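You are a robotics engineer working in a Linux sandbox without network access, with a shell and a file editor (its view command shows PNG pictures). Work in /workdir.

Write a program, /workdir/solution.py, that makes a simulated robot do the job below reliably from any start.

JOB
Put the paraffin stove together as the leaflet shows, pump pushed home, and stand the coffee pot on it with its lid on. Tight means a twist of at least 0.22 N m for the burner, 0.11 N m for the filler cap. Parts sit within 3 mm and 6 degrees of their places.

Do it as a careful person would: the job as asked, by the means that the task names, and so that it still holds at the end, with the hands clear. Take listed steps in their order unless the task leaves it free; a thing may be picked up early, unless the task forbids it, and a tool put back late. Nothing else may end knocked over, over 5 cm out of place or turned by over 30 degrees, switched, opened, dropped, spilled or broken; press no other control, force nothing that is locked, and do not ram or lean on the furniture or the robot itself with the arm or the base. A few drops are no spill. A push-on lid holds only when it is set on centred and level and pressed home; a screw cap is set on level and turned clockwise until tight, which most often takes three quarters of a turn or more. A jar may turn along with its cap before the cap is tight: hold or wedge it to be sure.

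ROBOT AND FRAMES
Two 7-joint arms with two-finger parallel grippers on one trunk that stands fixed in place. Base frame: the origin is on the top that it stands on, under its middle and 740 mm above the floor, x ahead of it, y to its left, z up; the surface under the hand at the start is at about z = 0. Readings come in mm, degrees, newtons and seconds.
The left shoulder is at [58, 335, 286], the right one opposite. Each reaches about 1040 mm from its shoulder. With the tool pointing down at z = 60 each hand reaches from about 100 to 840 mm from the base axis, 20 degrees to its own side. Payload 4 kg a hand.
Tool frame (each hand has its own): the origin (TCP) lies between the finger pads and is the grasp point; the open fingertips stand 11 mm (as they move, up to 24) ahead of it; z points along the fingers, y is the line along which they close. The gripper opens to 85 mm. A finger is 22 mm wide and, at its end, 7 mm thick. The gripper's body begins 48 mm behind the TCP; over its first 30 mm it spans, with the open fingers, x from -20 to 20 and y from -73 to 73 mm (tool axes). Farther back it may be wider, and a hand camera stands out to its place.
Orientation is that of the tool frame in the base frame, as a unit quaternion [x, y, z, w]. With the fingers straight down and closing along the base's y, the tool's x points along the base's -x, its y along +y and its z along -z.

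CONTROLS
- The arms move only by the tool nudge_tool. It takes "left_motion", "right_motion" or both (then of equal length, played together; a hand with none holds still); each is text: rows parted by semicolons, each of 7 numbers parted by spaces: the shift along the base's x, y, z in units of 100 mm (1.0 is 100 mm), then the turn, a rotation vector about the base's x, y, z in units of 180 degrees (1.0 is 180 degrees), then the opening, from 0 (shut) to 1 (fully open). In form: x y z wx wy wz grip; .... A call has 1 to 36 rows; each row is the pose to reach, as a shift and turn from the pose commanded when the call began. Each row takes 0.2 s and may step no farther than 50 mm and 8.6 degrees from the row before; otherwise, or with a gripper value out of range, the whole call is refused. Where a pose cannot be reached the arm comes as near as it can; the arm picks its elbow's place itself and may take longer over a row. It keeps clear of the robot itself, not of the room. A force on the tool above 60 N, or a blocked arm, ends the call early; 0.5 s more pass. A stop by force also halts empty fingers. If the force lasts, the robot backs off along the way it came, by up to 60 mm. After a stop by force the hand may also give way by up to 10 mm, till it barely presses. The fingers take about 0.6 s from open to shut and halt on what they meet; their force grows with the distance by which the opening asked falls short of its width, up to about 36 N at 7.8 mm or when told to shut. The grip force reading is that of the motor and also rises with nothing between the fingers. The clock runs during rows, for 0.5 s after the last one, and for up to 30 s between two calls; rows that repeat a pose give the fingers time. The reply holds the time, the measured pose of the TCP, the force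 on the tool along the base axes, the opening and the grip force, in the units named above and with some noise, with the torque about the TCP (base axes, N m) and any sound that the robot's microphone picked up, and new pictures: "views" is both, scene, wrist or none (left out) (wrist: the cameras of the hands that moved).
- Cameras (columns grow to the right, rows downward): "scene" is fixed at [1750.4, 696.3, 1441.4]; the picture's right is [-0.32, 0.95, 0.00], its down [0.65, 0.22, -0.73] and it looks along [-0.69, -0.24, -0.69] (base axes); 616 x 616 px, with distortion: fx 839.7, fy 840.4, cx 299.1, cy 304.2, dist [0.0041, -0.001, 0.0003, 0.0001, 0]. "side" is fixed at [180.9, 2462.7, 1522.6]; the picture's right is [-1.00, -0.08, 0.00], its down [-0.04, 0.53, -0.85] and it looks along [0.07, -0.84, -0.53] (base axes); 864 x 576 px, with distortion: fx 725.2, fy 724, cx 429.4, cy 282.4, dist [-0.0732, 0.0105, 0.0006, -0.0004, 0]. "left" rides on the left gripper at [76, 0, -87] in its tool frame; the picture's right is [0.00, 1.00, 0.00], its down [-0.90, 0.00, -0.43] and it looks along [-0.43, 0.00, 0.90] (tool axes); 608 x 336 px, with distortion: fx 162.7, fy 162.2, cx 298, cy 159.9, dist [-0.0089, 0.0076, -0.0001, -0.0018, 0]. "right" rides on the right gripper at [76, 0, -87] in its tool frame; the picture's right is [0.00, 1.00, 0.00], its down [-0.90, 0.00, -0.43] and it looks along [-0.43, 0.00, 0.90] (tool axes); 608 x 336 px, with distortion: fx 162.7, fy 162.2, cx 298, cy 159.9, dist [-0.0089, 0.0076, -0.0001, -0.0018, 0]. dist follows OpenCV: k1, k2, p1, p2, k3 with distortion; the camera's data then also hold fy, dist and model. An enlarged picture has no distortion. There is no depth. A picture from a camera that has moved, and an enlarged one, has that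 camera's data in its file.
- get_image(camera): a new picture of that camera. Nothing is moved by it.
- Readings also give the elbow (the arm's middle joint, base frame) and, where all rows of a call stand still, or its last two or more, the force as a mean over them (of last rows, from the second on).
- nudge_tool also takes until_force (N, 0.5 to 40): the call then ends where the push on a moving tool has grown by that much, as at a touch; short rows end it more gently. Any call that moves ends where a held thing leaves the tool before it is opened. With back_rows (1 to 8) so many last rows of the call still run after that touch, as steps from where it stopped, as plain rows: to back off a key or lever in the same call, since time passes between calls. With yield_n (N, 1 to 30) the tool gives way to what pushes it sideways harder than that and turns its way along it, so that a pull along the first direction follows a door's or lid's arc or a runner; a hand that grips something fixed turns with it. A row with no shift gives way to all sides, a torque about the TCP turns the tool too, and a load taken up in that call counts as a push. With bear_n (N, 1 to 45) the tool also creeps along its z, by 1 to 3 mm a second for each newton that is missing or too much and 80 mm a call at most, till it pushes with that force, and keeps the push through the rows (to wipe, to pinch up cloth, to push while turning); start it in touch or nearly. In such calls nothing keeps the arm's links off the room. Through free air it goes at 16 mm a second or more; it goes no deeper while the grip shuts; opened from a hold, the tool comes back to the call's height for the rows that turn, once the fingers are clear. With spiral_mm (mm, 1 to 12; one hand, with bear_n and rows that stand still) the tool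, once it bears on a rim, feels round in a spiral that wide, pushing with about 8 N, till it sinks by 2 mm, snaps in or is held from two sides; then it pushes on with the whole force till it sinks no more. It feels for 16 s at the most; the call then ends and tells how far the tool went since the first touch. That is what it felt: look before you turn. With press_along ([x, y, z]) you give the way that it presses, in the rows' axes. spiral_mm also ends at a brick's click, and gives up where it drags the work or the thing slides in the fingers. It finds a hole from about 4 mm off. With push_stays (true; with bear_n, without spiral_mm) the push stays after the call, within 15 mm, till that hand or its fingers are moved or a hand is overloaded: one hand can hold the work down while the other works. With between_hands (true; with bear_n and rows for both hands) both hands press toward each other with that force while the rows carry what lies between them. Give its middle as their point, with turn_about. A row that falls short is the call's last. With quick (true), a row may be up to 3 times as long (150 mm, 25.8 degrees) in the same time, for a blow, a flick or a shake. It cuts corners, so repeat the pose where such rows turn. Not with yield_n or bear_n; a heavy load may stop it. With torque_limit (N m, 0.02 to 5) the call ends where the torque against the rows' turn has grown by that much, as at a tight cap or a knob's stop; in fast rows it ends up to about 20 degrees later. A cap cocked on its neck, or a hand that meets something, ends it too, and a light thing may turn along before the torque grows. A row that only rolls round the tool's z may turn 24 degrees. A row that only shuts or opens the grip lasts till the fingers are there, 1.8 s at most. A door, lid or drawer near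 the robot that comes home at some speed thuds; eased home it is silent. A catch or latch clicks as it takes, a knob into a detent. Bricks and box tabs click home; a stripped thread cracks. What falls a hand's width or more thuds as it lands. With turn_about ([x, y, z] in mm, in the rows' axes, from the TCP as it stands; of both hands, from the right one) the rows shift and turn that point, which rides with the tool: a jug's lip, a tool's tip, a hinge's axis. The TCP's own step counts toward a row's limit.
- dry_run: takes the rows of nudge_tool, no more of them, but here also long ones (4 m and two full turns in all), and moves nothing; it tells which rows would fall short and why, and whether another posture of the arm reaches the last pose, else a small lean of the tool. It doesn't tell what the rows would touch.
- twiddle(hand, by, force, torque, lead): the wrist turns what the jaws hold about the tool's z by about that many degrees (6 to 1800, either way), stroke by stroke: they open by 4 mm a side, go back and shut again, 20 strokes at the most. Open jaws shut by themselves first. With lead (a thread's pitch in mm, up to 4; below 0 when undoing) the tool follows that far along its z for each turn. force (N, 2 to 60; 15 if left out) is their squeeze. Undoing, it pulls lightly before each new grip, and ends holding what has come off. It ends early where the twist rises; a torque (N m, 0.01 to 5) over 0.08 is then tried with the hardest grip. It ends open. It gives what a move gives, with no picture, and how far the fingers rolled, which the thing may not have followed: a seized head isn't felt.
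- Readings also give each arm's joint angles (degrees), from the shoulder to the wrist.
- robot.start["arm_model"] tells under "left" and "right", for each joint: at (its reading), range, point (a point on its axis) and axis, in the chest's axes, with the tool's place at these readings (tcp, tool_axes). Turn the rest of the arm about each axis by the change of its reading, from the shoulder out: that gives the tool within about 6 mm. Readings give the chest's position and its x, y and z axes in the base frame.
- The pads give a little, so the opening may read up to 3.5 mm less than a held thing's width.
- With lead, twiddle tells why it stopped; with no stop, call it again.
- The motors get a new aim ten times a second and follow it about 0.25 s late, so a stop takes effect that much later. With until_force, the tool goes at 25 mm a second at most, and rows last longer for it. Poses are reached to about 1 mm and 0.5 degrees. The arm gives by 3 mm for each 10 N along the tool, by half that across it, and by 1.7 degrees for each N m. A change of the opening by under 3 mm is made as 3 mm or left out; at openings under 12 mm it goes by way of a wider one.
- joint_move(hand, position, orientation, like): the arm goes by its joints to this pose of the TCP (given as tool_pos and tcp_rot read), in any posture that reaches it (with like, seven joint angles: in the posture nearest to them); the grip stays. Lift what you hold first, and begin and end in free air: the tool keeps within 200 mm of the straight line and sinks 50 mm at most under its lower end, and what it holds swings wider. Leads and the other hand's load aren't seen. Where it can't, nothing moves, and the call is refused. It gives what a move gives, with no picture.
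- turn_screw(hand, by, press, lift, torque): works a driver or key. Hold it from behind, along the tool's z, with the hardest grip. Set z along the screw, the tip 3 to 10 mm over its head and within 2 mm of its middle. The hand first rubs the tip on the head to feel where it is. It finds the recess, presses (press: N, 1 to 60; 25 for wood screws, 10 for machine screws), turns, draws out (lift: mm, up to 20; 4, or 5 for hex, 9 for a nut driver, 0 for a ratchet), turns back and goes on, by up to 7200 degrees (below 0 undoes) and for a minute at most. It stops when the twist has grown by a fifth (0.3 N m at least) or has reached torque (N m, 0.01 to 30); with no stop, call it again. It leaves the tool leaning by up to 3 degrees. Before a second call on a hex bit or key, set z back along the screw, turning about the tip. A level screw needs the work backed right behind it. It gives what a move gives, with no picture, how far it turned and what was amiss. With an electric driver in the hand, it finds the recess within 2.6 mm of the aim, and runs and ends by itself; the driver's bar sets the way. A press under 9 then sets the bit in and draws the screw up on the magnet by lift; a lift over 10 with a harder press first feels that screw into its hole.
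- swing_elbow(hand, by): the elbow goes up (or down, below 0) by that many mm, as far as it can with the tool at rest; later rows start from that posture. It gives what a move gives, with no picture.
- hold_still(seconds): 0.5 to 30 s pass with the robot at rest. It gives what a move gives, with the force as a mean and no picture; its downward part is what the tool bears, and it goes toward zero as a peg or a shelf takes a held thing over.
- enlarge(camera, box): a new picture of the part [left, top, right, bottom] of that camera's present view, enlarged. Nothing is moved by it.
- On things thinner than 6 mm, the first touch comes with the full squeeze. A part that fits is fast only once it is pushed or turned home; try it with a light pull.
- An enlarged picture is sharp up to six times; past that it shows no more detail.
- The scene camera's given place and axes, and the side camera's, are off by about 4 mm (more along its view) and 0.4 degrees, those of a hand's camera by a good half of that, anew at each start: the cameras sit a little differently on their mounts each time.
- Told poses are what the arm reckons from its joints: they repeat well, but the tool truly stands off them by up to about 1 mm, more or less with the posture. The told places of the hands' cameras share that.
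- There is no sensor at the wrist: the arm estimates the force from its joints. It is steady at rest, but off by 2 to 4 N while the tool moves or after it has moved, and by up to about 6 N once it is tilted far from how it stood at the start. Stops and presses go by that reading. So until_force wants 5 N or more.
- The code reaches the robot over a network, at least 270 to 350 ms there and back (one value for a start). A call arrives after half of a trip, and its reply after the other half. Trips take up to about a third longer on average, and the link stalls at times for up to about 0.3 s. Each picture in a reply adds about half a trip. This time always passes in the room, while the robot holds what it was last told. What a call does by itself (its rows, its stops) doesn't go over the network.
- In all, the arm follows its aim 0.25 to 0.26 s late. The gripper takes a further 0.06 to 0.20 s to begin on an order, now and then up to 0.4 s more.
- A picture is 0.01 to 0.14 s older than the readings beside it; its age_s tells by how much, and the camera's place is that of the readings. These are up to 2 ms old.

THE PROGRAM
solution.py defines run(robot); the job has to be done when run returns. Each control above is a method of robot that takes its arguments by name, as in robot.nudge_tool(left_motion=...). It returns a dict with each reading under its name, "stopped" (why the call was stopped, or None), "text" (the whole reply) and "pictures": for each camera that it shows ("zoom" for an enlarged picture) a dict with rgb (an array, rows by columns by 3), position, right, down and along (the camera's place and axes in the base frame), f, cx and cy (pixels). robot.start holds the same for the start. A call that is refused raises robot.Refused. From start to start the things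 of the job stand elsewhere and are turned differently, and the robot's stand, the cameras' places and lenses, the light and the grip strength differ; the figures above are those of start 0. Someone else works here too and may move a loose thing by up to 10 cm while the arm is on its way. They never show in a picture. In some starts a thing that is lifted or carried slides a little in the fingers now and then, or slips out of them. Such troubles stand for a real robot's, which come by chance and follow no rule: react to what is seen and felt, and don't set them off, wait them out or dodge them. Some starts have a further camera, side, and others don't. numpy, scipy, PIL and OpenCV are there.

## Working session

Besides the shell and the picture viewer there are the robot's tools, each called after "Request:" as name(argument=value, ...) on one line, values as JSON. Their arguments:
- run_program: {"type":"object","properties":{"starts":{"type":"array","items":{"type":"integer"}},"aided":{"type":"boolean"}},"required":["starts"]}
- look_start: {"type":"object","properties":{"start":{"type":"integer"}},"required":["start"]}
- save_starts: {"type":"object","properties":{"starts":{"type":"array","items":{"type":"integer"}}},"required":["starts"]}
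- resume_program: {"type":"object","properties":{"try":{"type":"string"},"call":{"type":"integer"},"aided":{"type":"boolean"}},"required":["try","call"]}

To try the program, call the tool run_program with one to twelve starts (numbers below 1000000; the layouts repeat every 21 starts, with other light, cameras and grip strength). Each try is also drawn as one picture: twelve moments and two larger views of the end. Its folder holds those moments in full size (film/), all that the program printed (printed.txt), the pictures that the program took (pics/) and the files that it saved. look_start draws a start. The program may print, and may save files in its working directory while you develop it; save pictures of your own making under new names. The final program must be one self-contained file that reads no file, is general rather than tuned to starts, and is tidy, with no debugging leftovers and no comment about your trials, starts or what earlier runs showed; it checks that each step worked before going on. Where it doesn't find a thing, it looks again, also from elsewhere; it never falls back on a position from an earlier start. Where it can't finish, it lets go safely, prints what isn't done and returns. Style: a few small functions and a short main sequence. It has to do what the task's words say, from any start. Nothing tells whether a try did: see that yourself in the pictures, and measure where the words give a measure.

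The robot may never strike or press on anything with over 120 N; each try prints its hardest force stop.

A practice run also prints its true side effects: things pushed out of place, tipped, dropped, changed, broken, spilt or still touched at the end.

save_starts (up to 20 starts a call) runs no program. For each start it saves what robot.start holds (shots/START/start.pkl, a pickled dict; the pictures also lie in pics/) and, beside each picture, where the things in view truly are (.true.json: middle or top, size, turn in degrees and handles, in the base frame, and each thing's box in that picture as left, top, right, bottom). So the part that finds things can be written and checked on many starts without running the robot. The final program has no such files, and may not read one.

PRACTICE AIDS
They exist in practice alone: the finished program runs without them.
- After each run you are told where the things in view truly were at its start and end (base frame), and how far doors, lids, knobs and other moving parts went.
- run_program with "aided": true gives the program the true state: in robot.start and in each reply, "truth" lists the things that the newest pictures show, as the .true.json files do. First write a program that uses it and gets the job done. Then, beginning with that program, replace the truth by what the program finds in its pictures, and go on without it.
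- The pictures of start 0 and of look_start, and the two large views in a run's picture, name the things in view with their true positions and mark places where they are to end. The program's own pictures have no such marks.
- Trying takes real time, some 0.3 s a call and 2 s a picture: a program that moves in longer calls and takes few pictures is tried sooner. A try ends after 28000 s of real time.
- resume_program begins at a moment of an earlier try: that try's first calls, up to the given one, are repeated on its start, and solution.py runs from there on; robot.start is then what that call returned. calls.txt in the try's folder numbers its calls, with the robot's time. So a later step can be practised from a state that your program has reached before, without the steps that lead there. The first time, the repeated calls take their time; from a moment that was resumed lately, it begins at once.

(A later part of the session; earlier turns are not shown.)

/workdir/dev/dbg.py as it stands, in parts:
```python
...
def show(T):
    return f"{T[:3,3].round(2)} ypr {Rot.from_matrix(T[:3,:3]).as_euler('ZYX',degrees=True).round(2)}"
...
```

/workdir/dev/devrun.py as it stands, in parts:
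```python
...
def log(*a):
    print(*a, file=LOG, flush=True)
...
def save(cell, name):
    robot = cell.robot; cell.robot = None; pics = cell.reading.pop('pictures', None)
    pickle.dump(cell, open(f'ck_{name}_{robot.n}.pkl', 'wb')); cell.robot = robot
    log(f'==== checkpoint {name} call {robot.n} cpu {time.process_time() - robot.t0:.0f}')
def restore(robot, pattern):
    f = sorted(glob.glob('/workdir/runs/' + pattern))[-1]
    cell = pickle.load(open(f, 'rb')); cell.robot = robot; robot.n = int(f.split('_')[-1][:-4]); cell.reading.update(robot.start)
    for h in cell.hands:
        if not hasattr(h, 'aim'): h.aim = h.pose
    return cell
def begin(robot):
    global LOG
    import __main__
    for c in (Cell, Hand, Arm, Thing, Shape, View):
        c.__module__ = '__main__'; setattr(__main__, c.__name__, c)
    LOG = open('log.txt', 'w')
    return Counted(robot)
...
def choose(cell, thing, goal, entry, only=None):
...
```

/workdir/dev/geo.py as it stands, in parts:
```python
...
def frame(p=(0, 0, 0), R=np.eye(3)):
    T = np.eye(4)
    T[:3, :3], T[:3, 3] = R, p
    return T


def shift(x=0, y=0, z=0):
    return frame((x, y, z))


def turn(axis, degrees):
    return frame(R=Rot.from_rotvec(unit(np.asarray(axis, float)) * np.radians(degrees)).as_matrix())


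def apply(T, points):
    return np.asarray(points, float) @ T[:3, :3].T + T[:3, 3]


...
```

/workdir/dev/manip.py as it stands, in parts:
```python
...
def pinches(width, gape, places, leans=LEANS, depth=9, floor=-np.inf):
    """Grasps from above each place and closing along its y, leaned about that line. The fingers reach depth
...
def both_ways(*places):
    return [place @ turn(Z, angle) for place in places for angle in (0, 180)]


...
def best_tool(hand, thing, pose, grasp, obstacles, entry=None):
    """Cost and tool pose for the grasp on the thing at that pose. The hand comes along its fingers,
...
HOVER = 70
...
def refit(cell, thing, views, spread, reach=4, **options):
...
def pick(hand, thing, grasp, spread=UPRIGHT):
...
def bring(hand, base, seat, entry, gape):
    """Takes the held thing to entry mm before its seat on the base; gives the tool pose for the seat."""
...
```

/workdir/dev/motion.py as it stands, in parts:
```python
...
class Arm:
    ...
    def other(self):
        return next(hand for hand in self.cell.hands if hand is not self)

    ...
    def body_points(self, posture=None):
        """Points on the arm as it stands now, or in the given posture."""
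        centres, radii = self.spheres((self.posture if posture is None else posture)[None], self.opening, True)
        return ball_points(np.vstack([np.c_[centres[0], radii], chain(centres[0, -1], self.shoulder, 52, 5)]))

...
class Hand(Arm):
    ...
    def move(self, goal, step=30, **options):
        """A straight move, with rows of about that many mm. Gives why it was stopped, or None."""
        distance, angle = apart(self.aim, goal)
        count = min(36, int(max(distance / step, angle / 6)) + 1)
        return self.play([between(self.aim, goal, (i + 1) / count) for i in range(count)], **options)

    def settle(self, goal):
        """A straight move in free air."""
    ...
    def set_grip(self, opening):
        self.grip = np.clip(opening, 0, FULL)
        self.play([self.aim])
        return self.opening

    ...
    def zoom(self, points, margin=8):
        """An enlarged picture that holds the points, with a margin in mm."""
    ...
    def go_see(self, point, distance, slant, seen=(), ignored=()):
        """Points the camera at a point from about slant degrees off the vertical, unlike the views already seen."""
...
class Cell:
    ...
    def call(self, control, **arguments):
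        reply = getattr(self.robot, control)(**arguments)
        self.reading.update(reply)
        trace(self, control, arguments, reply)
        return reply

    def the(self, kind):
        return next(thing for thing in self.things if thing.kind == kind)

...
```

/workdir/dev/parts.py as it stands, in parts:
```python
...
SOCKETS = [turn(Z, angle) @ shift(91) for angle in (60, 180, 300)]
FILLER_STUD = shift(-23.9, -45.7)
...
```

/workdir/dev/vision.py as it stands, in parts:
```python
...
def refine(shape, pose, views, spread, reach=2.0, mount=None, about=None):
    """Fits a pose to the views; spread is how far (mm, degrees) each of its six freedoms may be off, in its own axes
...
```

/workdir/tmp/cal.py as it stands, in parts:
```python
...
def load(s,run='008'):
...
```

```bash
cd /workdir/dev; cat manip.py dbg.py devrun.py e3.py mk.sh lib.py
```

```text
# ---------------------------------------------------------------- taking and placing

Grasp = namedtuple("Grasp", "pose width gape cost")
SPINS = np.array([turn(Z, angle) for angle in range(0, 360, 15)])
LEANS = (0, -12, 12, -24, 24, -36, 36, -48, 48)


def pinches(width, gape, places, leans=LEANS, depth=9, floor=-np.inf):
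    """Grasps from above each place and closing along its y, leaned about that line. The fingers reach depth
    past the place, less where they would come below the floor."""
    grasps = []
    for place in places:
        for lean in leans:
            c, s = np.cos(np.radians(lean)), abs(np.sin(np.radians(lean)))
            rise = max(0, floor - (place[2, 3] - depth * c - 11 * s))
            pose = shift(z=rise) @ place @ turn(Y, lean) @ DOWN @ shift(z=depth - fingertip(width))
            grasps.append(Grasp(pose, width, gape, (lean / 25) ** 2))
    return grasps


def both_ways(*places):
    return [place @ turn(Z, angle) for place in places for angle in (0, 180)]


GRASPS = {
    "pump": pinches(19.6, 40, both_ways(shift(z=87) @ turn(Y, -90)), depth=7),
    "filler cap": pinches(27, 47, [shift(z=12)], floor=3),
    "spirit cup": pinches(50.5, 70, [shift(z=10)], floor=2),
    "burner": pinches(47, 67, [shift(z=43)], LEANS + (-60, 60, -72, 72)),
    "small cap": pinches(22, 40, [shift(z=20)], floor=11.5),
    "large cap": pinches(39.3, 60, [shift(z=21)], floor=12),
    "leg": pinches(4, 26, both_ways(shift(-3, 0, 150))),
    "ring": pinches(46, 66, both_ways(shift(57) @ turn(Z, 90) @ shift(z=10)), floor=1.5),
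    "pot": pinches(2, 22, both_ways(*(turn(Z, a) @ shift(43, 0, 82) @ turn(Y, -20) @ turn(Z, 90) for a in (60, 90, 120, 150, 210, 240, 270, 300)))),
    "lid": pinches(22, 44, [shift(z=35)], floor=25),
}
ROUND = {"pump", "filler cap", "spirit cup", "burner", "small cap", "large cap", "ring", "lid"}


def variants(thing, pose):
    """The poses in which the thing is the same as in this one."""
    return pose @ SPINS if thing.kind in ROUND else pose[None]


def tool_costs(hand, way, obstacles, opening):
    """How bad each of several straight ways is; way[k][i] is the k-th corner of the i-th of them."""
    corners = np.array([hand.inverse(poses) for poses in way])
    cost = np.max([hand.strain(postures) for postures in corners], 0) + (tilt(way[0]) / 45) ** 2
    cost[(np.ptp(corners, axis=0).max(1) > 50) | (way[0][:, 2, 2] > -0.15)] = np.inf
    ok = np.isfinite(cost)
    if ok.any():
        stages = [a + f * (b - a) for a, b in zip(corners[:, ok], corners[1:, ok]) for f in (0, 0.15, 0.5)] + [corners[-1, ok]]
        gap = np.min([hand.clearance(postures, obstacles, opening) for postures in stages], 0)
        cost[ok] += np.where(gap > 0.5, 6 / (1 + np.abs(gap)), np.inf)
    return cost


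def best_tool(hand, thing, pose, grasp, obstacles, entry=None):
    """Cost and tool pose for the grasp on the thing at that pose. The hand comes along its fingers,
    or, with the thing, from above and then for entry mm along the thing's z."""
    poses = variants(thing, pose) @ grasp.pose
    if entry is None:
        way = [poses, poses @ shift(z=-HOVER)]
    else:
        before = frame((entry + 8) * pose[:3, 2]) @ poses
        way = [poses, before, shift(z=32) @ before]
    cost = grasp.cost + tool_costs(hand, way, obstacles, grasp.gape)
    return cost.min(), poses[cost.argmin()]


HOVER = 70
UPRIGHT, HELD = (3, 3, 0.5, 0, 0, 3), (4, 0.5, 3, 0.7, 5, 0.7)


def blocked(view, cell, thing):
    view = copy(view)
    view.blockers = view.blockers + [(t.shape, t.pose) for t in cell.things
                                     if t is not thing and t.pose is not None and view.within(view.project(t.corners), -30).any()]
    return view


def refit(cell, thing, views, spread, reach=4, **options):
    views = [blocked(view, cell, thing) for view in views]
    pose, score = refine(thing.shape, thing.pose, views, spread, reach, **options)
    log(f"   fit {thing.kind} {score:.2f} {show(pose)} moved {show(inv(thing.pose) @ pose)}")
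    keep(thing.kind, views, [(thing.shape, pose)])
    thing.move_to(pose)
    return score


def calibrate(hand):
    cell, tank, views = hand.cell, hand.cell.the("tank"), []
    for slant in (35, 35, 35, 10):
        if hand.go_see(apply(tank.pose, 50 * Z), 290, slant, views, [tank]):
            views.append(hand.zoom(tank.corners))
    for reach in (6, 2):
        refit(cell, tank, views, (3, 3, 0, 0, 0, 2), reach, mount=hand.mount)
    log("   mount", show(hand.mount))


def pick(hand, thing, grasp, spread=UPRIGHT):
    cell = hand.cell
    hand.other.park()
    tool = best_tool(hand, thing, thing.pose, grasp, cell.obstacles(thing, extra=hand.other.body_points()))[1]
    hold = inv(thing.pose) @ tool
    hand.set_grip(FULL)
    if not hand.travel(tool @ shift(z=-HOVER)):
        raise Failed("no way")
    refit(cell, thing, [hand.zoom(thing.corners)], spread, about=frame(apply(thing.pose, thing.shape.corners.mean(0))))
    tool = thing.pose @ hold
    hand.grip = grasp.gape
    hand.settle(tool @ shift(z=-30))
    if hand.move(tool, 5, until_force=10):
        raise Failed("met something")
    width = hand.set_grip(0)
    hand.held, hand.in_hand = thing, inv(hand.pose) @ thing.pose
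    return width


def look_in_hand(hand, views):
    thing = hand.held
    thing.pose = hand.pose @ hand.in_hand
    score = refit(hand.cell, thing, views, HELD, about=hand.pose)
    hand.in_hand = inv(hand.pose) @ thing.pose
    return score


def bring(hand, base, seat, entry, gape):
    """Takes the held thing to entry mm before its seat on the base; gives the tool pose for the seat."""
    cell, thing = hand.cell, hand.held
    way = (base.pose @ seat)[:3, 2]
    tool = best_tool(hand, thing, base.pose @ seat, Grasp(inv(hand.in_hand), 0, gape, 0), cell.obstacles(extra=hand.other.body_points()), entry)[1]
    seat = inv(base.pose) @ tool @ hand.in_hand
    if not hand.travel(frame((entry + 8) * way + 32 * Z) @ tool):
        raise Failed("no way")
    for gap in (32, 0):
        hand.settle(frame((entry + 8) * way + gap * Z) @ base.pose @ seat @ inv(hand.in_hand))
        thing.pose = hand.pose @ hand.in_hand
        views = [hand.zoom(np.vstack([thing.corners, apply(base.pose @ seat, entry * Z)])), hand.zoom(base.corners)]
        look_in_hand(hand, views[:1])
        refit(cell, base, views, (2, 2, 0.5, 0, 0, 1.5), 3)
    tool = base.pose @ seat @ inv(hand.in_hand)
    hand.settle(frame((entry + 5) * way) @ tool)
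    return tool, way
import json,pickle,glob,os,sys,time
from PIL import Image
import warnings; warnings.filterwarnings('ignore',message='Gimbal')
np.set_printoptions(precision=2,suppress=True,linewidth=200)
def loadpic(p):
    d=json.load(open(p+'.json')); d={k:(np.array(v) if isinstance(v,list) else v) for k,v in d.items()}; d['rgb']=np.array(Image.open(p+'.png').convert('RGB')); return d
def overlay(view,items,k=1.0,crop=False):
    im=cv2.resize(np.ascontiguousarray(view.rgb[:,:,::-1]),None,fx=k,fy=k,interpolation=cv2.INTER_CUBIC)
    allp=[]
    for shape,pose in items:
        t=Trace(shape,pose,view,1)
        if not len(t.local): continue
        m=t.residuals(pose,0.4)[1]; allp.append(t.pixels)
        for p,mm in zip(t.pixels,m):
            cv2.circle(im,tuple(np.int32(((p+.5)*k-.5)*16)),10,(0,255,0) if mm>.4 else (255,0,255),-1,cv2.LINE_AA,4)
    if crop and allp:
        p=np.vstack(allp)*k; a=np.maximum(p.min(0)-20,0).astype(int); b=(p.max(0)+20).astype(int); im=im[a[1]:b[1],a[0]:b[0]]
    return np.ascontiguousarray(im[::-1,::-1])
def sheet(ims,out,width=1900):
    rows=[[]];w=0
    for im in ims:
        if w+im.shape[1]>width and rows[-1]: rows.append([]);w=0
        rows[-1].append(im);w+=im.shape[1]
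    W=max(sum(i.shape[1] for i in r) for r in rows)
    M=np.zeros((sum(max(i.shape[0] for i in r) for r in rows),W,3),np.uint8);y=0
    for r in rows:
        x=0
        for i in r: M[y:y+i.shape[0],x:x+i.shape[1]]=i;x+=i.shape[1]
        y+=max(i.shape[0] for i in r)
    cv2.imwrite(out,M)
def show(T):
    return f"{T[:3,3].round(2)} ypr {Rot.from_matrix(T[:3,:3]).as_euler('ZYX',degrees=True).round(2)}"
def fitshape(make,par,free,pose,views,spread,mount=None,iters=4,reach=2.0,sd=2.0):
    from scipy.spatial import cKDTree
    par=dict(par)
    for it in range(iters):
        s=make(**par); pose,sc=refine(s,pose,views,spread,reach if it==0 else 1.0,mount)
        disp=[]
        for k in free:
            q=dict(par);q[k]+=0.02; s2=make(**q); d,i=cKDTree(s2.points).query(s.points); D=(s2.points[i]-s.points)/0.02; D[d>0.08]=0; disp.append(D)
        tree=cKDTree(s.points)
        n=len(free); sp=np.r_[spread,np.multiply([3,3,3,.3,.3,.3],mount is not None)]*np.tile([1,1,1]+[np.pi/180]*3,2)+1e-7
        H=np.diag(np.r_[1/sp**2,np.full(n,1/sd**2)]);b=np.zeros(12+n)
        sig=max(0.25,0.9*0.65**it)
        for v in views:
            t=Trace(s,pose,v,2.5)
            if not len(t.local): continue
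            gap,m=t.residuals(pose,sig); Jp,Jc=t.slopes(pose); idx=tree.query(t.local)[1]
            J=np.c_[Jp,Jc,np.array([(Jp[:,:3]*D[idx]).sum(1) for D in disp]).T]
            w=t.weight*m/(m+.2)/(3*t.scale*.3)**2
            H+=J.T@(J*w[:,None]);b+=J.T@(w*gap)
        st=np.linalg.solve(H,b); pose=twisted(pose,st[:6])
        if mount is not None: mount[:]=twisted(mount,st[6:12])
        for k,d in zip(free,st[12:]): par[k]+=d
    sdv=np.sqrt(np.diag(np.linalg.inv(H)))[12:]
    print('score',round(sc,3),show(pose)); print(' '.join(f'{k}={par[k]:.2f}({e:.2f})' for k,e in zip(free,sdv)))
    return par,pose
# ---- development only
LOG = None
def log(*a):
    print(*a, file=LOG, flush=True)
def trace(cell, control, arguments, reply): pass
class Counted:
    def __init__(self, robot):
        self.robot, self.n, self.start, self.Refused, self.t0 = robot, 0, robot.start, robot.Refused, time.process_time()
    def __getattr__(self, name):
        def call(**a):
            self.n += 1
            try: r = getattr(self.robot, name)(**a)
            except self.Refused as e:
                log(f'#{self.n} {name} REFUSED {e}'); raise
            sides = [s for s in ('left', 'right') if f'{s}_motion' in a or a.get('hand') == s]
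            opts = {k: v for k, v in a.items() if k not in ('left_motion', 'right_motion', 'position', 'orientation', 'like', 'hand')}
            extra = [l for l in r.get('text', '').split('\n') if l and not l.startswith(('time:', 'left_', 'right_', 'chest ', 'head pan', 'hardest press', 'stops so far', 'left joints allow', 'right joints allow', 'truth'))]
            if name == 'enlarge': extra = []
            if name == 'dry_run': sides, extra = [], extra[:2]
            log(f'#{self.n} t={r.get("time")} {name} {opts or ""}', *[f'{s[0].upper()} p={r[s + "_tool_pos"]} F={r[s + "_contact_force"]} T={r[s + "_ft_torque"]} w={r[s + "_opening"]}' + (f' q={np.round(r[s + "_joint angles"]).astype(int).tolist()}' if name == 'joint_move' else '') for s in sides], ' | '.join(extra)[:420])
            return r
        return call
def at(t, dx=0, z=0, dyaw=0): return shift(t['centre'][0], t['centre'][1], z) @ turn(Z, t['yaw'] + dyaw) @ shift(dx)
def truth_poses(T):
    W = {}
    for t in T:
        n = t['name']
        simple = {'spirit cup': 'spirit cup', 'small burner cap': 'small cap', 'large burner cap': 'large cap', 'filler cap': 'filler cap', 'burner peg': 'peg', 'pot ring': 'ring', 'coffee pot lid': 'lid', 'copper coffee pot': 'pot', 'stove leaflet': 'leaflet'}
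        if n in simple: W[simple[n]] = at(t)
        elif n == 'stove tank': W['tank'] = at(t, 2.5)
        elif n == 'pump plunger': W['pump'] = at(t, -48, 20, -90) @ turn(Y, 90); W['pump rest'] = at(t, 0, 0, -90)
        elif n == 'burner': W['burner'] = frame(t['centre']) @ turn(Y, t['tilt']) @ shift(z=-29)
        elif n == 'leg stand': W['leg stand'] = at(t, 0, 0, -90)
    if 'leg stand' not in W:
        L = [t for t in T if t['name'] == 'stove leg']; t = dict(L[0], centre=np.mean([l['centre'] for l in L], 0)); W['leg stand'] = at(t, 6)
    return W
def layout_of(start):
    A = pickle.load(open('/workdir/tmp/allth.pkl', 'rb'))
    k = min(A, key=lambda k: sum(norm(np.subtract(t['centre'], A[k][t['name']]['centre'])) if t['name'] in A[k] else 100 for t in start['truth'] if t['name'] != 'stove leg'))
    return k, list(A[k].values())
def truth_world(cell, T):
    W = truth_poses(T)
    cell.things = [Thing(k, p) for k, p in W.items()] + [Thing('leg', W['leg stand'] @ p) for p in LEG_PLACES]
    if 'peg' in W:
        P = W['peg']; cell.wall = np.r_[P[:2, 1], P[:2, 1] @ P[:2, 3] + 575]
def save(cell, name):
    robot = cell.robot; cell.robot = None; pics = cell.reading.pop('pictures', None)
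    pickle.dump(cell, open(f'ck_{name}_{robot.n}.pkl', 'wb')); cell.robot = robot
    log(f'==== checkpoint {name} call {robot.n} cpu {time.process_time() - robot.t0:.0f}')
def restore(robot, pattern):
    f = sorted(glob.glob('/workdir/runs/' + pattern))[-1]
    cell = pickle.load(open(f, 'rb')); cell.robot = robot; robot.n = int(f.split('_')[-1][:-4]); cell.reading.update(robot.start)
    for h in cell.hands:
        if not hasattr(h, 'aim'): h.aim = h.pose
    return cell
def begin(robot):
    global LOG
    import __main__
    for c in (Cell, Hand, Arm, Thing, Shape, View):
        c.__module__ = '__main__'; setattr(__main__, c.__name__, c)
    LOG = open('log.txt', 'w')
    return Counted(robot)
SHOT = [0]
def keep(name, views, items):
    SHOT[0] += 1
    sheet([overlay(v, items) for v in views], f'fit{SHOT[0]:03d}_{name.replace(" ", "_")}.jpg')
def choose(cell, thing, goal, entry, only=None):
    plans = []
    for hand in cell.hands:
        obstacles = cell.obstacles(thing)
        for g in GRASPS[thing.kind]:
            if only and not only(g): continue
            a = best_tool(hand, thing, thing.pose, g, obstacles)[0]
            b = best_tool(hand, thing, goal, g, obstacles, entry)[0] if np.isfinite(a) else 0
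            plans.append((a + b, hand, g))
    plans.sort(key=lambda p: p[0]); log('plans', thing.kind, [(round(float(c), 1), h.side, round(g.cost, 1)) for c, h, g in plans[:4]])
    if not np.isfinite(plans[0][0]): raise Failed('no plan')
    return plans[0][1:]
def roll(hand, degrees, step=20, **options):
    start, n = hand.aim, int(np.ceil(abs(degrees) / step))
    before = hand.posture[6]
    stopped = hand.play([start @ turn(Z, degrees * (i + 1) / n) for i in range(n)], **options)
    log('   rolled', round(hand.posture[6] - before, 1), 'posture', hand.posture)
    return stopped
def run(robot):
    robot = begin(robot); cell = restore(robot, '013_start7/ck_filler_*')
    L, R = cell.hands; hand = R
    tank, pump, cap = cell.the('tank'), cell.the('pump'), cell.the('filler cap')
    axis = hand.aim.copy()
    for i in range(6):
        s = roll(hand, min(300, 155 - hand.posture[6]), bear_n=6, torque_limit=0.1)
        if s: break
        hand.set_grip(37); roll(hand, -300); hand.set_grip(0)
    cell.call('hold_still', seconds=1)
    hand.set_grip(37); refit(cell, tank, [hand.zoom(tank.corners)], (5, 5, 0.5, 0, 0, 10), 8)
    roll(hand, -hand.posture[6] - 100); hand.set_grip(0)
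    cell.call('hold_still', seconds=1)
    for tq in (0.15, 0.2, 0.3, 0.45, 0.6, 0.9):
        roll(hand, 36, 1.0, bear_n=25, torque_limit=tq)
        cell.call('hold_still', seconds=1)
        hand.set_grip(37); cell.call('hold_still', seconds=1)
        refit(cell, tank, [hand.zoom(tank.corners)], (5, 5, 0.5, 0, 0, 10), 10)
        hand.set_grip(0)
    hand.set_grip(37); hand.move(shift(z=50) @ hand.aim)
cd /workdir/dev; cat head.py geo.py vision.py motion.py parts.py manip.py dbg.py devrun.py $1 > ../solution.py
for _f in ('head','geo','vision','motion','parts','manip','dbg','devrun'): exec(open(f'/workdir/dev/{_f}.py').read())
```

```bash
cd /workdir; cat dev/e2.py; tail -12 runs/013_start7/log.txt | cut -c1-400; python3 - <<'E'
import pickle
A=pickle.load(open('tmp/allth.pkl','rb'))
for k,v in A[7].items(): print(k,{a:b for a,b in v.items() if a not in('name','box')})
E
```

```text
def choose(cell, thing, goal, entry, only=None):
    plans = []
    for hand in cell.hands:
        obstacles = cell.obstacles(thing)
        for g in GRASPS[thing.kind]:
            if only and not only(g): continue
            a = best_tool(hand, thing, thing.pose, g, obstacles)[0]
            b = best_tool(hand, thing, goal, g, obstacles, entry)[0] if np.isfinite(a) else 0
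            plans.append((a + b, hand, g))
    plans.sort(key=lambda p: p[0]); log('plans', thing.kind, [(round(c, 1), h.side, round(g.cost, 1)) for c, h, g in plans[:4]])
    return plans[0][1:]
def run(robot):
    robot = begin(robot); cell = restore(robot, '010_start7/ck_cal_*')
    tank, pump = cell.the('tank'), cell.the('pump')
    seat = TUBE @ shift(z=27)
    hand, g = choose(cell, pump, tank.pose @ seat, 67)
    pick(hand, pump, g, (3, 3, 0.5, 0, 0, 3))
    hand.settle(shift(z=60) @ hand.pose, 2)
    tool, way = bring(hand, tank, seat, 67, 40)
    save(cell, 'pump')
    for d in (60, 50, 40, 30, 20, 10, 3, -2):
        hand.move(frame(d * way) @ tool, 2, until_force=30)
        log('d', d, (hand.pose - tool)[:3, 3] @ way)
    refit(cell, tank, [hand.zoom(tank.corners)], (20, 20, 0.5, 0, 0, 10), 20)
right_opening: 40.0
right_finger_force: 0.2
right_joint angles: [65.2, 33.5, 25.9, 105.1, -19.4, 47.2, -80.8]
right_elbow: [164.1, -120.1, 635.1]
chest position: [-0.0, 0.0, 285.7]
chest axes: [[1.0, 0.0, 0.0], [0.0, 1.0, 0.0], [0.0, 0.0, 1.0]]
fingers rolled: 266.0
strokes: 4
stopped: the twist at the wrist rose to the torque asked for
short 2.2504575135108724
#141 t=None enlarge {'camera': 'right', 'box': [76, 64, 408, 248]} 
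   fit tank 0.66 [378.11  34.62   0.21] ypr [-2.97 -0.    0.  ] moved [ 0.32 -0.76  0.22] ypr [-1.24  0.   -0.  ]
stove tank {'centre': [376.0, 35.0, 52.0], 'size': [193.0, 177.0, 104.0], 'yaw': -1.0, 'tilt': 0, 'foot_top_z': [0.0, 104.0]}
pump plunger {'centre': [176.0, -182.0, 20.0], 'size': [23.0, 23.0, 96.0], 'yaw': 31.0, 'tilt': 90, 'foot_top_z': [7.0, 33.0]}
spirit cup {'centre': [202.0, -58.0, 7.0], 'size': [51.0, 51.0, 14.0], 'yaw': 49.0, 'tilt': 0, 'foot_top_z': [0.0, 14.0]}
small burner cap {'centre': [375.0, -110.0, 10.0], 'size': [23.0, 23.0, 20.0], 'yaw': -164.0, 'tilt': 0, 'foot_top_z': [0.0, 20.0]}
large burner cap {'centre': [159.0, 117.0, 14.0], 'size': [40.0, 40.0, 28.0], 'yaw': 35.0, 'tilt': 0, 'foot_top_z': [0.0, 28.0]}
stove leg5 {'centre': [485.0, 250.0, 99.0], 'size': [61.0, 4.0, 164.0], 'yaw': -149.0, 'tilt': 3, 'foot_top_z': [15.0, 182.0]}
stove leg6 {'centre': [459.0, 293.0, 99.0], 'size': [61.0, 4.0, 164.0], 'yaw': -149.0, 'tilt': 3, 'foot_top_z': [15.0, 182.0]}
stove leg7 {'centre': [433.0, 336.0, 99.0], 'size': [61.0, 4.0, 164.0], 'yaw': -149.0, 'tilt': 3, 'foot_top_z': [15.0, 182.0]}
pot ring {'centre': [343.0, 561.0, 5.0], 'size': [160.0, 160.0, 10.0], 'yaw': -151.0, 'tilt': 0, 'foot_top_z': [0.0, 10.0]}
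copper coffee pot {'centre': [451.0, -338.0, 46.0], 'size': [199.0, 120.0, 92.0], 'yaw': 104.0, 'tilt': 0, 'foot_top_z': [0.0, 92.0]}
coffee pot lid {'centre': [488.0, -142.0, 21.0], 'size': [88.0, 88.0, 41.0], 'yaw': 65.0, 'tilt': 0, 'foot_top_z': [0.0, 41.0], 'handles': [[488.0, -142.0, 34.0]]}
filler cap {'centre': [219.0, 168.0, 9.0], 'size': [27.0, 27.0, 18.0], 'yaw': 162.0, 'tilt': 0, 'foot_top_z': [0.0, 18.0]}
burner {'centre': [201.0, 418.0, 20.0], 'size': [48.0, 48.0, 58.0], 'yaw': 122.0, 'tilt': 68, 'foot_top_z': [-13.0, 53.0]}
stove leaflet {'centre': [684.0, -111.0, 133.0], 'size': [420.0, 193.0, 265.0], 'yaw': -90.0, 'tilt': 0, 'foot_top_z': [0.0, 265.0]}
leg stand {'centre': [454.0, 290.0, 23.0], 'size': [150.0, 80.0, 45.0], 'yaw': -59.0, 'tilt': 0, 'foot_top_z': [0.0, 45.0]}
burner peg {'centre': [245.0, 245.0, 12.0], 'size': [54.0, 54.0, 23.0], 'yaw': -90.0, 'tilt': 0, 'foot_top_z': [0.0, 23.0]}
pump rest {'centre': [177.0, -181.0, 11.0], 'size': [100.0, 40.0, 21.0], 'yaw': -60.0, 'tilt': 0, 'foot_top_z': [0.0, 21.0]}
```

```bash
cd /workdir; cat > dev/e4.py <<'E'
def lower(hand, tool, way, past=15, force=6):
    s = hand.move(frame(-past * way) @ tool, 2, until_force=force)
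    r = cell_.call('hold_still', seconds=0.5)
    log('   lowered', s is not None, 'short', round((hand.pose - tool)[:3, 3] @ way, 2), 'F', r[hand.side + '_contact_force'])
def let_go(hand, gape, base=None):
    thing = hand.held; thing.pose = hand.pose @ hand.in_hand
    hand.set_grip(gape); hand.held = None
    if base: base.riders.append(thing)
    hand.settle(hand.aim @ shift(z=-HOVER))
def steady(hand, tank):
    cell = hand.cell
    obstacles = cell.obstacles(tank, extra=hand.other.body_points())
    opts = [(best_tool(hand, tank, tank.pose, g, obstacles), g) for g in pinches(10.6, 34, both_ways(*(s @ shift(4.5, 0, 48) for s in SOCKETS)), [0, -12, 12, -24, 24])]
    return opts
def run(robot):
    global cell_
    robot = begin(robot); cell_ = cell = restore(robot, '013_start7/ck_filler_*'); robot.n = 141
    L, R = cell.hands; R.aim = R.pose; R.grip = 40
    tank, pump, cap = cell.the('tank'), cell.the('pump'), cell.the('filler cap')
    refit(cell, tank, [R.zoom(tank.corners)], (5, 5, 0.5, 0, 0, 10), 8)
    cap.pose = tank.pose @ FILLER_STUD @ shift(z=78); R.held = None; tank.riders.append(cap)
    R.settle(shift(z=60) @ R.aim)
    cup = cell.the('spirit cup')
    hand, g = choose(cell, cup, tank.pose @ shift(z=90), 14)
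    log('width', pick(hand, cup, g)); hand.settle(shift(z=60) @ hand.aim)
    tool, way = bring(hand, tank, shift(z=90), 14, g.gape)
    lower(hand, tool, way); let_go(hand, g.gape, tank)
    refit(cell, cup, [hand.zoom(cup.corners)], (3, 3, 3, 2, 2, 0), 4)
    log('cup in tank', show(inv(tank.pose) @ cup.pose))
    save(cell, 'cup')
    burner = cell.the('burner'); views = []
    for slant in (10, 40):
        L.go_see(apply(burner.pose, 29 * Z), 200, slant, views, [burner]); views.append(L.zoom(burner.corners, 20))
    c = frame(apply(burner.pose, 29 * Z))
    fits = [refine(burner.shape, c @ turn(Z, a) @ inv(c) @ burner.pose, views, (4, 4, 2, 3, 3, 15), 6, about=c) for a in range(0, 360, 20)]
    burner.pose = max(fits, key=lambda f: f[1])[0]; refit(cell, burner, views, (2, 2, 2, 3, 3, 5), 2, about=c)
    peg = cell.the('peg')
    hand, g = choose(cell, burner, peg.pose @ shift(z=10.2), 12)
    log('width', pick(hand, burner, g, (2, 2, 1, 2, 2, 3))); hand.settle(shift(z=60) @ hand.aim)
    tool, way = bring(hand, peg, shift(z=10.2), 12, g.gape)
    lower(hand, tool, way); let_go(hand, g.gape)
    refit(cell, burner, [hand.zoom(burner.corners)], (3, 3, 3, 4, 4, 0), 4)
    log('burner on peg', show(inv(peg.pose) @ burner.pose))
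    save(cell, 'peg')
E
sh dev/mk.sh e4.py
```

```text
(no output)
```

Request:
resume_program(try="013_start7", call=141)

```text
start 7: the program ran to its end; ended at 490 s after 64 calls; force stops 0; side effects: none; picture: runs/015_start7/film.png
truly, at the start (base frame, mm): stove tank middle [377.0, 35.0, 52.0], turned -1.0 degrees; pump plunger middle [176.0, -182.0, 20.0], turned 31.0 degrees; spirit cup middle [202.0, -58.0, 7.0], turned 49.0 degrees; small burner cap middle [375.0, -110.0, 10.0], turned -164.0 degrees; large burner cap middle [159.0, 117.0, 14.0], turned 35.0 degrees; stove leg middle [485.0, 250.0, 99.0], turned -149.0 degrees; stove leg middle [459.0, 293.0, 99.0], turned -149.0 degrees; stove leg middle [433.0, 336.0, 99.0], turned -149.0 degrees; pot ring middle [344.0, 561.0, 5.0], turned -151.0 degrees; copper coffee pot middle [451.0, -338.0, 46.0], turned 104.0 degrees; coffee pot lid middle [488.0, -142.0, 21.0], turned 65.0 degrees; filler cap middle [219.0, 168.0, 9.0], turned 162.0 degrees; burner middle [201.0, 418.0, 20.0], turned 121.0 degrees; stove leaflet middle [684.0, -111.0, 133.0], turned -90.0 degrees; leg stand middle [454.0, 290.0, 23.0], turned -59.0 degrees; burner peg middle [245.0, 245.0, 12.0], turned -90.0 degrees
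truly, at the end (base frame, mm): stove tank middle [382.0, 34.0, 52.0], turned -7.0 degrees; pump plunger middle [459.0, 24.0, 38.0], turned 83.0 degrees; spirit cup middle [385.0, 34.0, 97.0], turned -133.0 degrees; small burner cap middle [375.0, -110.0, 10.0], turned -164.0 degrees; large burner cap middle [159.0, 117.0, 14.0], turned 35.0 degrees; stove leg middle [485.0, 250.0, 99.0], turned -149.0 degrees; stove leg middle [459.0, 293.0, 99.0], turned -149.0 degrees; stove leg middle [433.0, 336.0, 99.0], turned -149.0 degrees; pot ring middle [344.0, 561.0, 5.0], turned -151.0 degrees; copper coffee pot middle [451.0, -338.0, 46.0], turned 104.0 degrees; coffee pot lid middle [488.0, -142.0, 21.0], turned 65.0 degrees; filler cap middle [355.0, -9.0, 87.0], turned 148.0 degrees; burner middle [245.0, 246.0, 41.0], turned -46.0 degrees; burner peg middle [245.0, 245.0, 12.0], turned -90.0 degrees; leg stand middle [454.0, 290.0, 23.0], turned -59.0 degrees; pump rest middle [177.0, -181.0, 11.0], turned -60.0 degrees
```

```bash
cd /workdir; cut -c1-260 runs/015_start7/log.txt; ls runs/015_start7
```

```text
#142 t=None enlarge {'camera': 'right', 'box': [94, 80, 407, 253]} 
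   fit tank 0.45 [384.34  33.39  -0.03] ypr [-3.12 -0.    0.  ] moved [ 6.44 -2.52  0.27] ypr [-2.85  0.   -0.  ]
#143 t=364.8 nudge_tool  R p=[355.4, -10.2, 166.3] F=[0.0, -2.1, -1.3] T=[0.45, 0.09, 0.04] w=40.3 
plans spirit cup [(0.5, 'left', 0.0), (1.1, 'left', 0.2), (1.1, 'right', 0.2), (1.1, 'left', 0.2)]
#144 t=368.7 joint_move  R p=[497.5, -224.3, 308.5] F=[0.4, 0.1, 0.5] T=[-0.09, 0.05, 0.01] w=40.3 q=[24, 17, 19, 88, -11, 73, -62] 
#145 t=371.6 joint_move  R p=[442.9, -491.6, 459.1] F=[1.0, 0.1, 0.0] T=[-0.14, 0.23, -0.01] w=40.3 q=[-15, 6, 13, 74, -6, 89, -30] 
#146 t=374.4 joint_move  R p=[223.1, -612.9, 594.5] F=[0.9, -1.8, 0.6] T=[0.17, 0.11, -0.01] w=40.3 q=[-54, -5, 5, 60, 0, 105, 0] 
#147 t=375.9 nudge_tool  L p=[223.1, 612.9, 594.5] F=[2.1, 0.0, -1.0] T=[0.24, 0.31, 0.08] w=85.1 
#148 t=378.9 joint_move  L p=[477.1, 451.7, 436.9] F=[0.9, 0.6, 0.4] T=[-0.06, 0.19, -0.07] w=85.1 q=[-17, 7, -2, 77, 1, 83, 14] 
#149 t=381.8 joint_move  L p=[472.8, 121.3, 257.0] F=[0.2, -0.7, -0.7] T=[0.23, -0.02, -0.05] w=85.1 q=[27, 19, 0, 94, 1, 61, 30] 
#150 t=384.7 joint_move  L p=[201.7, -57.9, 92.8] F=[1.5, -0.9, -0.4] T=[0.23, 0.22, 0.14] w=85.1 q=[68, 31, -2, 110, 1, 39, 45] 
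#151 t=None enlarge {'camera': 'left', 'box': [243, 124, 348, 182]} 
   fit spirit cup 0.71 [201.69 -57.46  -0.21] ypr [48.87  0.    0.  ] moved [ 0.21  0.58 -0.21] ypr [-0.13  0.    0.  ]
#152 t=386.5 nudge_tool  L p=[201.8, -57.5, 52.3] F=[0.9, -1.1, 0.1] T=[0.29, 0.11, 0.0] w=70.4 
#153 t=388.6 nudge_tool {'until_force': 10} L p=[201.6, -57.2, 22.6] F=[0.1, -1.6, -0.1] T=[0.32, -0.04, 0.0] w=70.4 
#154 t=390.6 nudge_tool  L p=[201.6, -57.3, 22.9] F=[-0.1, -1.3, 0.0] T=[0.29, 0.01, -0.01] w=50.4 
width 50.4
#155 t=392.1 nudge_tool  L p=[201.7, -57.7, 83.3] F=[1.5, -0.2, -3.4] T=[0.16, 0.14, 0.02] w=50.4 
#156 t=393.9 joint_move  L p=[202.7, -57.5, 160.8] F=[1.6, -1.5, -2.1] T=[0.28, 0.18, -0.05] w=50.4 q=[70, 24, 0, 106, 0, 51, 47] 
#157 t=402.3 joint_move  L p=[384.5, 33.6, 166.9] F=[1.3, -1.4, -0.7] T=[0.27, 0.15, 0.05] w=50.0 q=[42, 26, 0, 100, 0, 53, -99] 
#158 t=403.4 nudge_tool  L p=[384.4, 33.6, 166.8] F=[1.3, -1.4, -0.5] T=[0.21, 0.13, -0.05] w=50.0 
#159 t=None enlarge {'camera': 'left', 'box': [219, 146, 371, 230]} 
#160 t=None enlarge {'camera': 'left', 'box': [160, 49, 438, 202]} 
   fit spirit cup 0.24 [383.54  32.41 143.9 ] ypr [-137.92   -2.11    0.53] moved [1.41 0.51 0.21] ypr [-0.01 -1.9   0.59]
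   fit tank 0.40 [384.07  33.58   0.53] ypr [-2.1 -0.   0. ] moved [-0.28  0.17  0.56] ypr [ 1.02 -0.    0.  ]
#161 t=406.0 nudge_tool  L p=[384.5, 33.9, 136.2] F=[2.0, -1.2, -0.1] T=[0.2, 0.3, 0.05] w=50.0 
#162 t=None enlarge {'camera': 'left', 'box': [219, 147, 372, 232]} 
#163 t=None enlarge {'camera': 'left', 'box': [140, 48, 459, 224]} 
   fit spirit cup 0.32 [384.75  34.17 112.9 ] ypr [-137.1     3.86   -0.92] moved [-0.9  -0.14 -0.36] ypr [-0.02  3.72 -0.95]
   fit tank 0.48 [384.19  33.35   0.5 ] ypr [-2.07 -0.    0.  ] moved [ 0.13 -0.22 -0.03] ypr [ 0.02 -0.   -0.  ]
#164 t=408.4 nudge_tool  L p=[384.7, 33.4, 132.7] F=[1.4, -3.7, 0.5] T=[0.23, 0.48, 0.02] w=50.0 
#165 t=410.9 nudge_tool {'until_force': 6} L p=[384.6, 34.5, 122.5] F=[2.2, -2.5, 0.5] T=[0.37, 0.36, -0.03] w=50.0 stopped in row 8 (left hand): the force on the tool changed by as much as was asked; the commanded pose now lies on the row's line, as far along
#166 t=412.3 hold_still {'seconds': 0.5} 
   lowered True short 8.74 F [2.3, -2.2, 0.2]
#167 t=413.5 nudge_tool  L p=[384.7, 34.5, 122.4] F=[2.5, -2.2, 0.1] T=[0.38, 0.37, -0.02] w=70.0 
#168 t=415.0 nudge_tool  L p=[385.4, 36.3, 192.9] F=[0.0, -0.9, -0.7] T=[0.21, 0.02, 0.04] w=70.0 
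#169 t=None enlarge {'camera': 'left', 'box': [244, 124, 348, 182]} 
   fit spirit cup 0.27 [383.46  32.76  96.42] ypr [-137.23   -0.01   -0.11] moved [ 0.98  0.07 -2.81] ypr [-0.   -0.2  -0.17]
cup in tank [-0.71 -0.62 95.92] ypr [-135.16   -0.01   -0.11]
==== checkpoint cup call 169 cpu 2
#170 t=417.1 joint_move  L p=[386.7, 37.0, 230.4] F=[0.7, -1.0, -0.3] T=[0.25, 0.1, 0.03] w=70.0 q=[40, 21, 0, 94, -2, 64, -98] 
#171 t=421.2 joint_move  L p=[273.4, 376.1, 229.7] F=[-0.3, -1.0, -0.2] T=[0.31, -0.16, -0.11] w=70.0 q=[6, 10, 3, 117, 11, 76, -158] 
#172 t=423.6 joint_move  L p=[273.4, 375.4, 101.5] F=[-2.0, -0.1, -0.3] T=[0.15, -0.19, -0.03] w=70.0 q=[5, 26, 2, 127, 14, 50, -164] 
#173 t=None enlarge {'camera': 'left', 'box': [226, 74, 376, 157]} 
#174 t=429.3 joint_move  L p=[234.1, 416.8, 114.3] F=[-0.7, -2.5, -1.6] T=[0.25, -0.05, -0.25] w=70.0 q=[-20, 27, 3, 124, 2, 58, -84] 
#175 t=434.3 joint_move  L p=[215.2, 442.8, 133.8] F=[1.6, -3.0, 0.4] T=[0.52, -0.08, -0.31] w=70.0 q=[-48, 28, 0, 121, -8, 66, -7] 
#176 t=None enlarge {'camera': 'left', 'box': [224, 70, 370, 151]} 
   fit burner 0.62 [187.51 441.94   9.71] ypr [-60.17  68.44  -0.7 ] moved [-0.12  0.1   0.08] ypr [-0.07 -0.01  0.09]
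plans burner [(2.6, 'right', 0.2), (3.2, 'right', 0.0), (3.5, 'right', 0.9), (3.6, 'right', 0.9)]
#177 t=438.4 joint_move  L p=[285.3, 603.5, 326.4] F=[1.1, -2.6, -0.8] T=[0.47, 0.18, -0.02] w=70.0 q=[-51, 12, 3, 90, -4, 85, -3] 
#178 t=440.8 joint_move  L p=[223.1, 613.5, 594.2] F=[0.9, -0.6, -0.2] T=[0.16, 0.13, 0.04] w=70.0 q=[-58, -5, 2, 60, 0, 105, 0] 
#179 t=442.3 nudge_tool  R p=[223.0, -612.9, 594.5] F=[0.8, 0.3, -0.7] T=[-0.14, 0.08, -0.1] w=85.1 
#180 t=443.6 joint_move  R p=[221.0, -613.0, 594.2] F=[0.1, -1.4, 0.1] T=[0.1, -0.04, 0.02] w=85.1 q=[-54, -5, 6, 60, 0, 105, 0] 
#181 t=446.4 joint_move  R p=[534.7, -391.5, 487.1] F=[-1.0, -1.9, 0.3] T=[0.1, -0.12, 0.01] w=85.1 q=[-23, 13, 0, 65, -24, 89, 32] 
#182 t=449.3 joint_move  R p=[547.6, 33.9, 376.1] F=[-0.5, -2.2, 1.2] T=[0.26, 0.18, -0.16] w=85.1 q=[15, 30, -2, 70, -45, 73, 63] 
#183 t=452.0 joint_move  R p=[246.4, 351.0, 229.8] F=[-0.1, -4.2, -0.9] T=[0.85, 0.46, -0.18] w=85.1 q=[53, 47, -3, 76, -67, 55, 94] 
#184 t=454.1 joint_move  R p=[246.8, 350.7, 70.7] F=[-0.3, -2.2, -1.2] T=[0.54, 0.39, -0.12] w=85.1 q=[54, 62, -1, 78, -81, 52, 115] 
#185 t=None enlarge {'camera': 'right', 'box': [245, 124, 348, 181]} 
   fit burner 0.76 [186.44 441.48   9.34] ypr [-59.7   67.93  -1.  ] moved [ 0.3  -1.15 -0.28] ypr [ 0.17 -0.51 -0.74]
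#186 t=456.0 nudge_tool  R p=[227.9, 378.3, 49.4] F=[0.0, -2.9, -0.2] T=[0.49, 0.42, -0.15] w=67.1 
#187 t=458.1 nudge_tool {'until_force': 10} R p=[212.5, 399.2, 31.8] F=[-0.4, -2.8, -0.1] T=[0.42, 0.34, -0.19] w=67.1 
#188 t=460.0 nudge_tool  R p=[213.0, 399.3, 32.6] F=[-0.5, -3.2, -0.1] T=[0.47, 0.34, -0.23] w=47.2 
width 47.2
#189 t=461.5 nudge_tool  R p=[212.9, 398.8, 91.9] F=[-0.8, -2.6, -2.1] T=[0.55, 0.49, -0.3] w=47.2 
#190 t=463.1 joint_move  R p=[213.7, 397.4, 159.7] F=[0.0, -2.1, -3.5] T=[0.73, 0.4, -0.17] w=47.2 q=[60, 56, 0, 72, -73, 52, 97] 
#191 t=469.6 joint_move  R p=[195.1, 316.2, 145.6] F=[-1.1, -1.9, -1.5] T=[0.37, 0.27, -0.13] w=47.2 q=[63, 49, 0, 73, -42, 55, -12] 
#192 t=476.1 joint_move  R p=[246.2, 242.8, 159.6] F=[-1.5, -0.6, -1.2] T=[0.15, -0.1, -0.02] w=47.2 q=[67, 42, 1, 74, -12, 57, -121] 
#193 t=477.4 joint_move  R p=[247.1, 242.6, 116.8] F=[-0.2, -1.7, -1.4] T=[0.28, 0.07, -0.08] w=47.2 q=[67, 44, 0, 77, -13, 52, -119] 
#194 t=478.5 nudge_tool  R p=[246.9, 242.6, 117.4] F=[0.0, -1.8, -1.3] T=[0.28, 0.1, -0.07] w=47.2 
#195 t=None enlarge {'camera': 'right', 'box': [209, 131, 384, 227]} 
#196 t=None enlarge {'camera': 'right', 'box': [246, 101, 347, 157]} 
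   fit burner 0.76 [245.19 245.87  62.75] ypr [135.07   0.04   0.29] moved [ 0.62 -0.42  0.27] ypr [-0.02  0.1   0.28]
   fit peg 0.70 [244.5  246.19  -0.35] ypr [-90.01   0.    -0.  ] moved [-1.19 -0.5  -0.35] ypr [-0.01  0.   -0.  ]
#197 t=480.9 nudge_tool  R p=[246.2, 242.3, 83.8] F=[0.4, 0.1, -2.3] T=[-0.03, 0.11, 0.06] w=47.2 
#198 t=None enlarge {'camera': 'right', 'box': [217, 142, 374, 228]} 
#199 t=None enlarge {'camera': 'right', 'box': [240, 112, 352, 174]} 
   fit burner 0.76 [244.56 245.91  29.39] ypr [135.18  -0.05  -0.01] moved [0.08 0.14 0.23] ypr [0.05 0.03 0.15]
   fit peg 0.75 [244.72 246.22  -0.2 ] ypr [-90.06   0.    -0.  ] moved [-0.03  0.22  0.15] ypr [-0.05  0.   -0.  ]
#200 t=483.2 nudge_tool  R p=[246.0, 242.7, 81.5] F=[-0.7, -0.6, -1.9] T=[0.06, -0.1, 0.12] w=47.2 
#201 t=485.1 nudge_tool {'until_force': 6} R p=[245.9, 242.8, 77.0] F=[-0.6, -1.6, -1.1] T=[0.28, -0.05, -0.02] w=47.2 stopped in row 5 (right hand): the force on the tool changed by as much as was asked; the commanded pose now lies on the row's line, as far a
#202 t=486.5 hold_still {'seconds': 0.5} 
   lowered True short 13.19 F [-0.5, -1.8, -1.2]
#203 t=487.8 nudge_tool  R p=[246.3, 243.2, 77.8] F=[-0.6, -1.7, 0.1] T=[0.29, -0.05, -0.03] w=67.1 
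#204 t=489.3 nudge_tool  R p=[253.9, 229.3, 146.1] F=[-1.0, -0.2, 0.5] T=[0.08, -0.04, -0.15] w=67.1 
#205 t=None enlarge {'camera': 'right', 'box': [244, 125, 347, 182]} 
   fit burner 0.28 [245.16 245.09  21.4 ] ypr [135.21   1.19   0.83] moved [-1.47  0.69 -1.79] ypr [0.02 1.21 0.72]
burner on peg [ 1.13  0.44 21.6 ] ypr [-134.73    1.19    0.83]
==== checkpoint peg call 205 cpu 4
calls.txt
ck_cup_169.pkl
ck_peg_205.pkl
film
film.png
fit001_tank.jpg
fit002_spirit_cup.jpg
fit003_spirit_cup.jpg
fit004_tank.jpg
fit005_spirit_cup.jpg
fit006_tank.jpg
fit007_spirit_cup.jpg
fit008_burner.jpg
fit009_burner.jpg
fit010_burner.jpg
fit011_peg.jpg
fit012_burner.jpg
fit013_peg.jpg
fit014_burner.jpg
log.txt
pics
printed.txt
solution.py
```

```bash
cd /workdir/runs/015_start7; python3 ../../dev/mont.py /workdir/tmp/m.png 3 1.0 0 fit002_spirit_cup.jpg fit003_spirit_cup.jpg fit005_spirit_cup.jpg fit007_spirit_cup.jpg fit012_burner.jpg fit014_burner.jpg; cat ../../dev/mont.py
```

```text
import sys,glob
from PIL import Image, ImageDraw
# usage: mont.py out cols scale rot files...
out,cols,scale,rot=sys.argv[1],int(sys.argv[2]),float(sys.argv[3]),int(sys.argv[4]); fs=sys.argv[5:]
ims=[]
for f in fs:
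    im=Image.open(f).convert('RGB').rotate(rot,expand=True); im=im.resize((int(im.width*scale),int(im.height*scale)),Image.LANCZOS)
    ImageDraw.Draw(im).text((3,3),f.split('/')[-1],fill=(255,0,255)); ims.append(im)
w=max(i.width for i in ims);h=max(i.height for i in ims)
M=Image.new('RGB',(w*cols,h*((len(ims)+cols-1)//cols)))
for k,i in enumerate(ims): M.paste(i,(k%cols*w,k//cols*h))
M.save(out)
```

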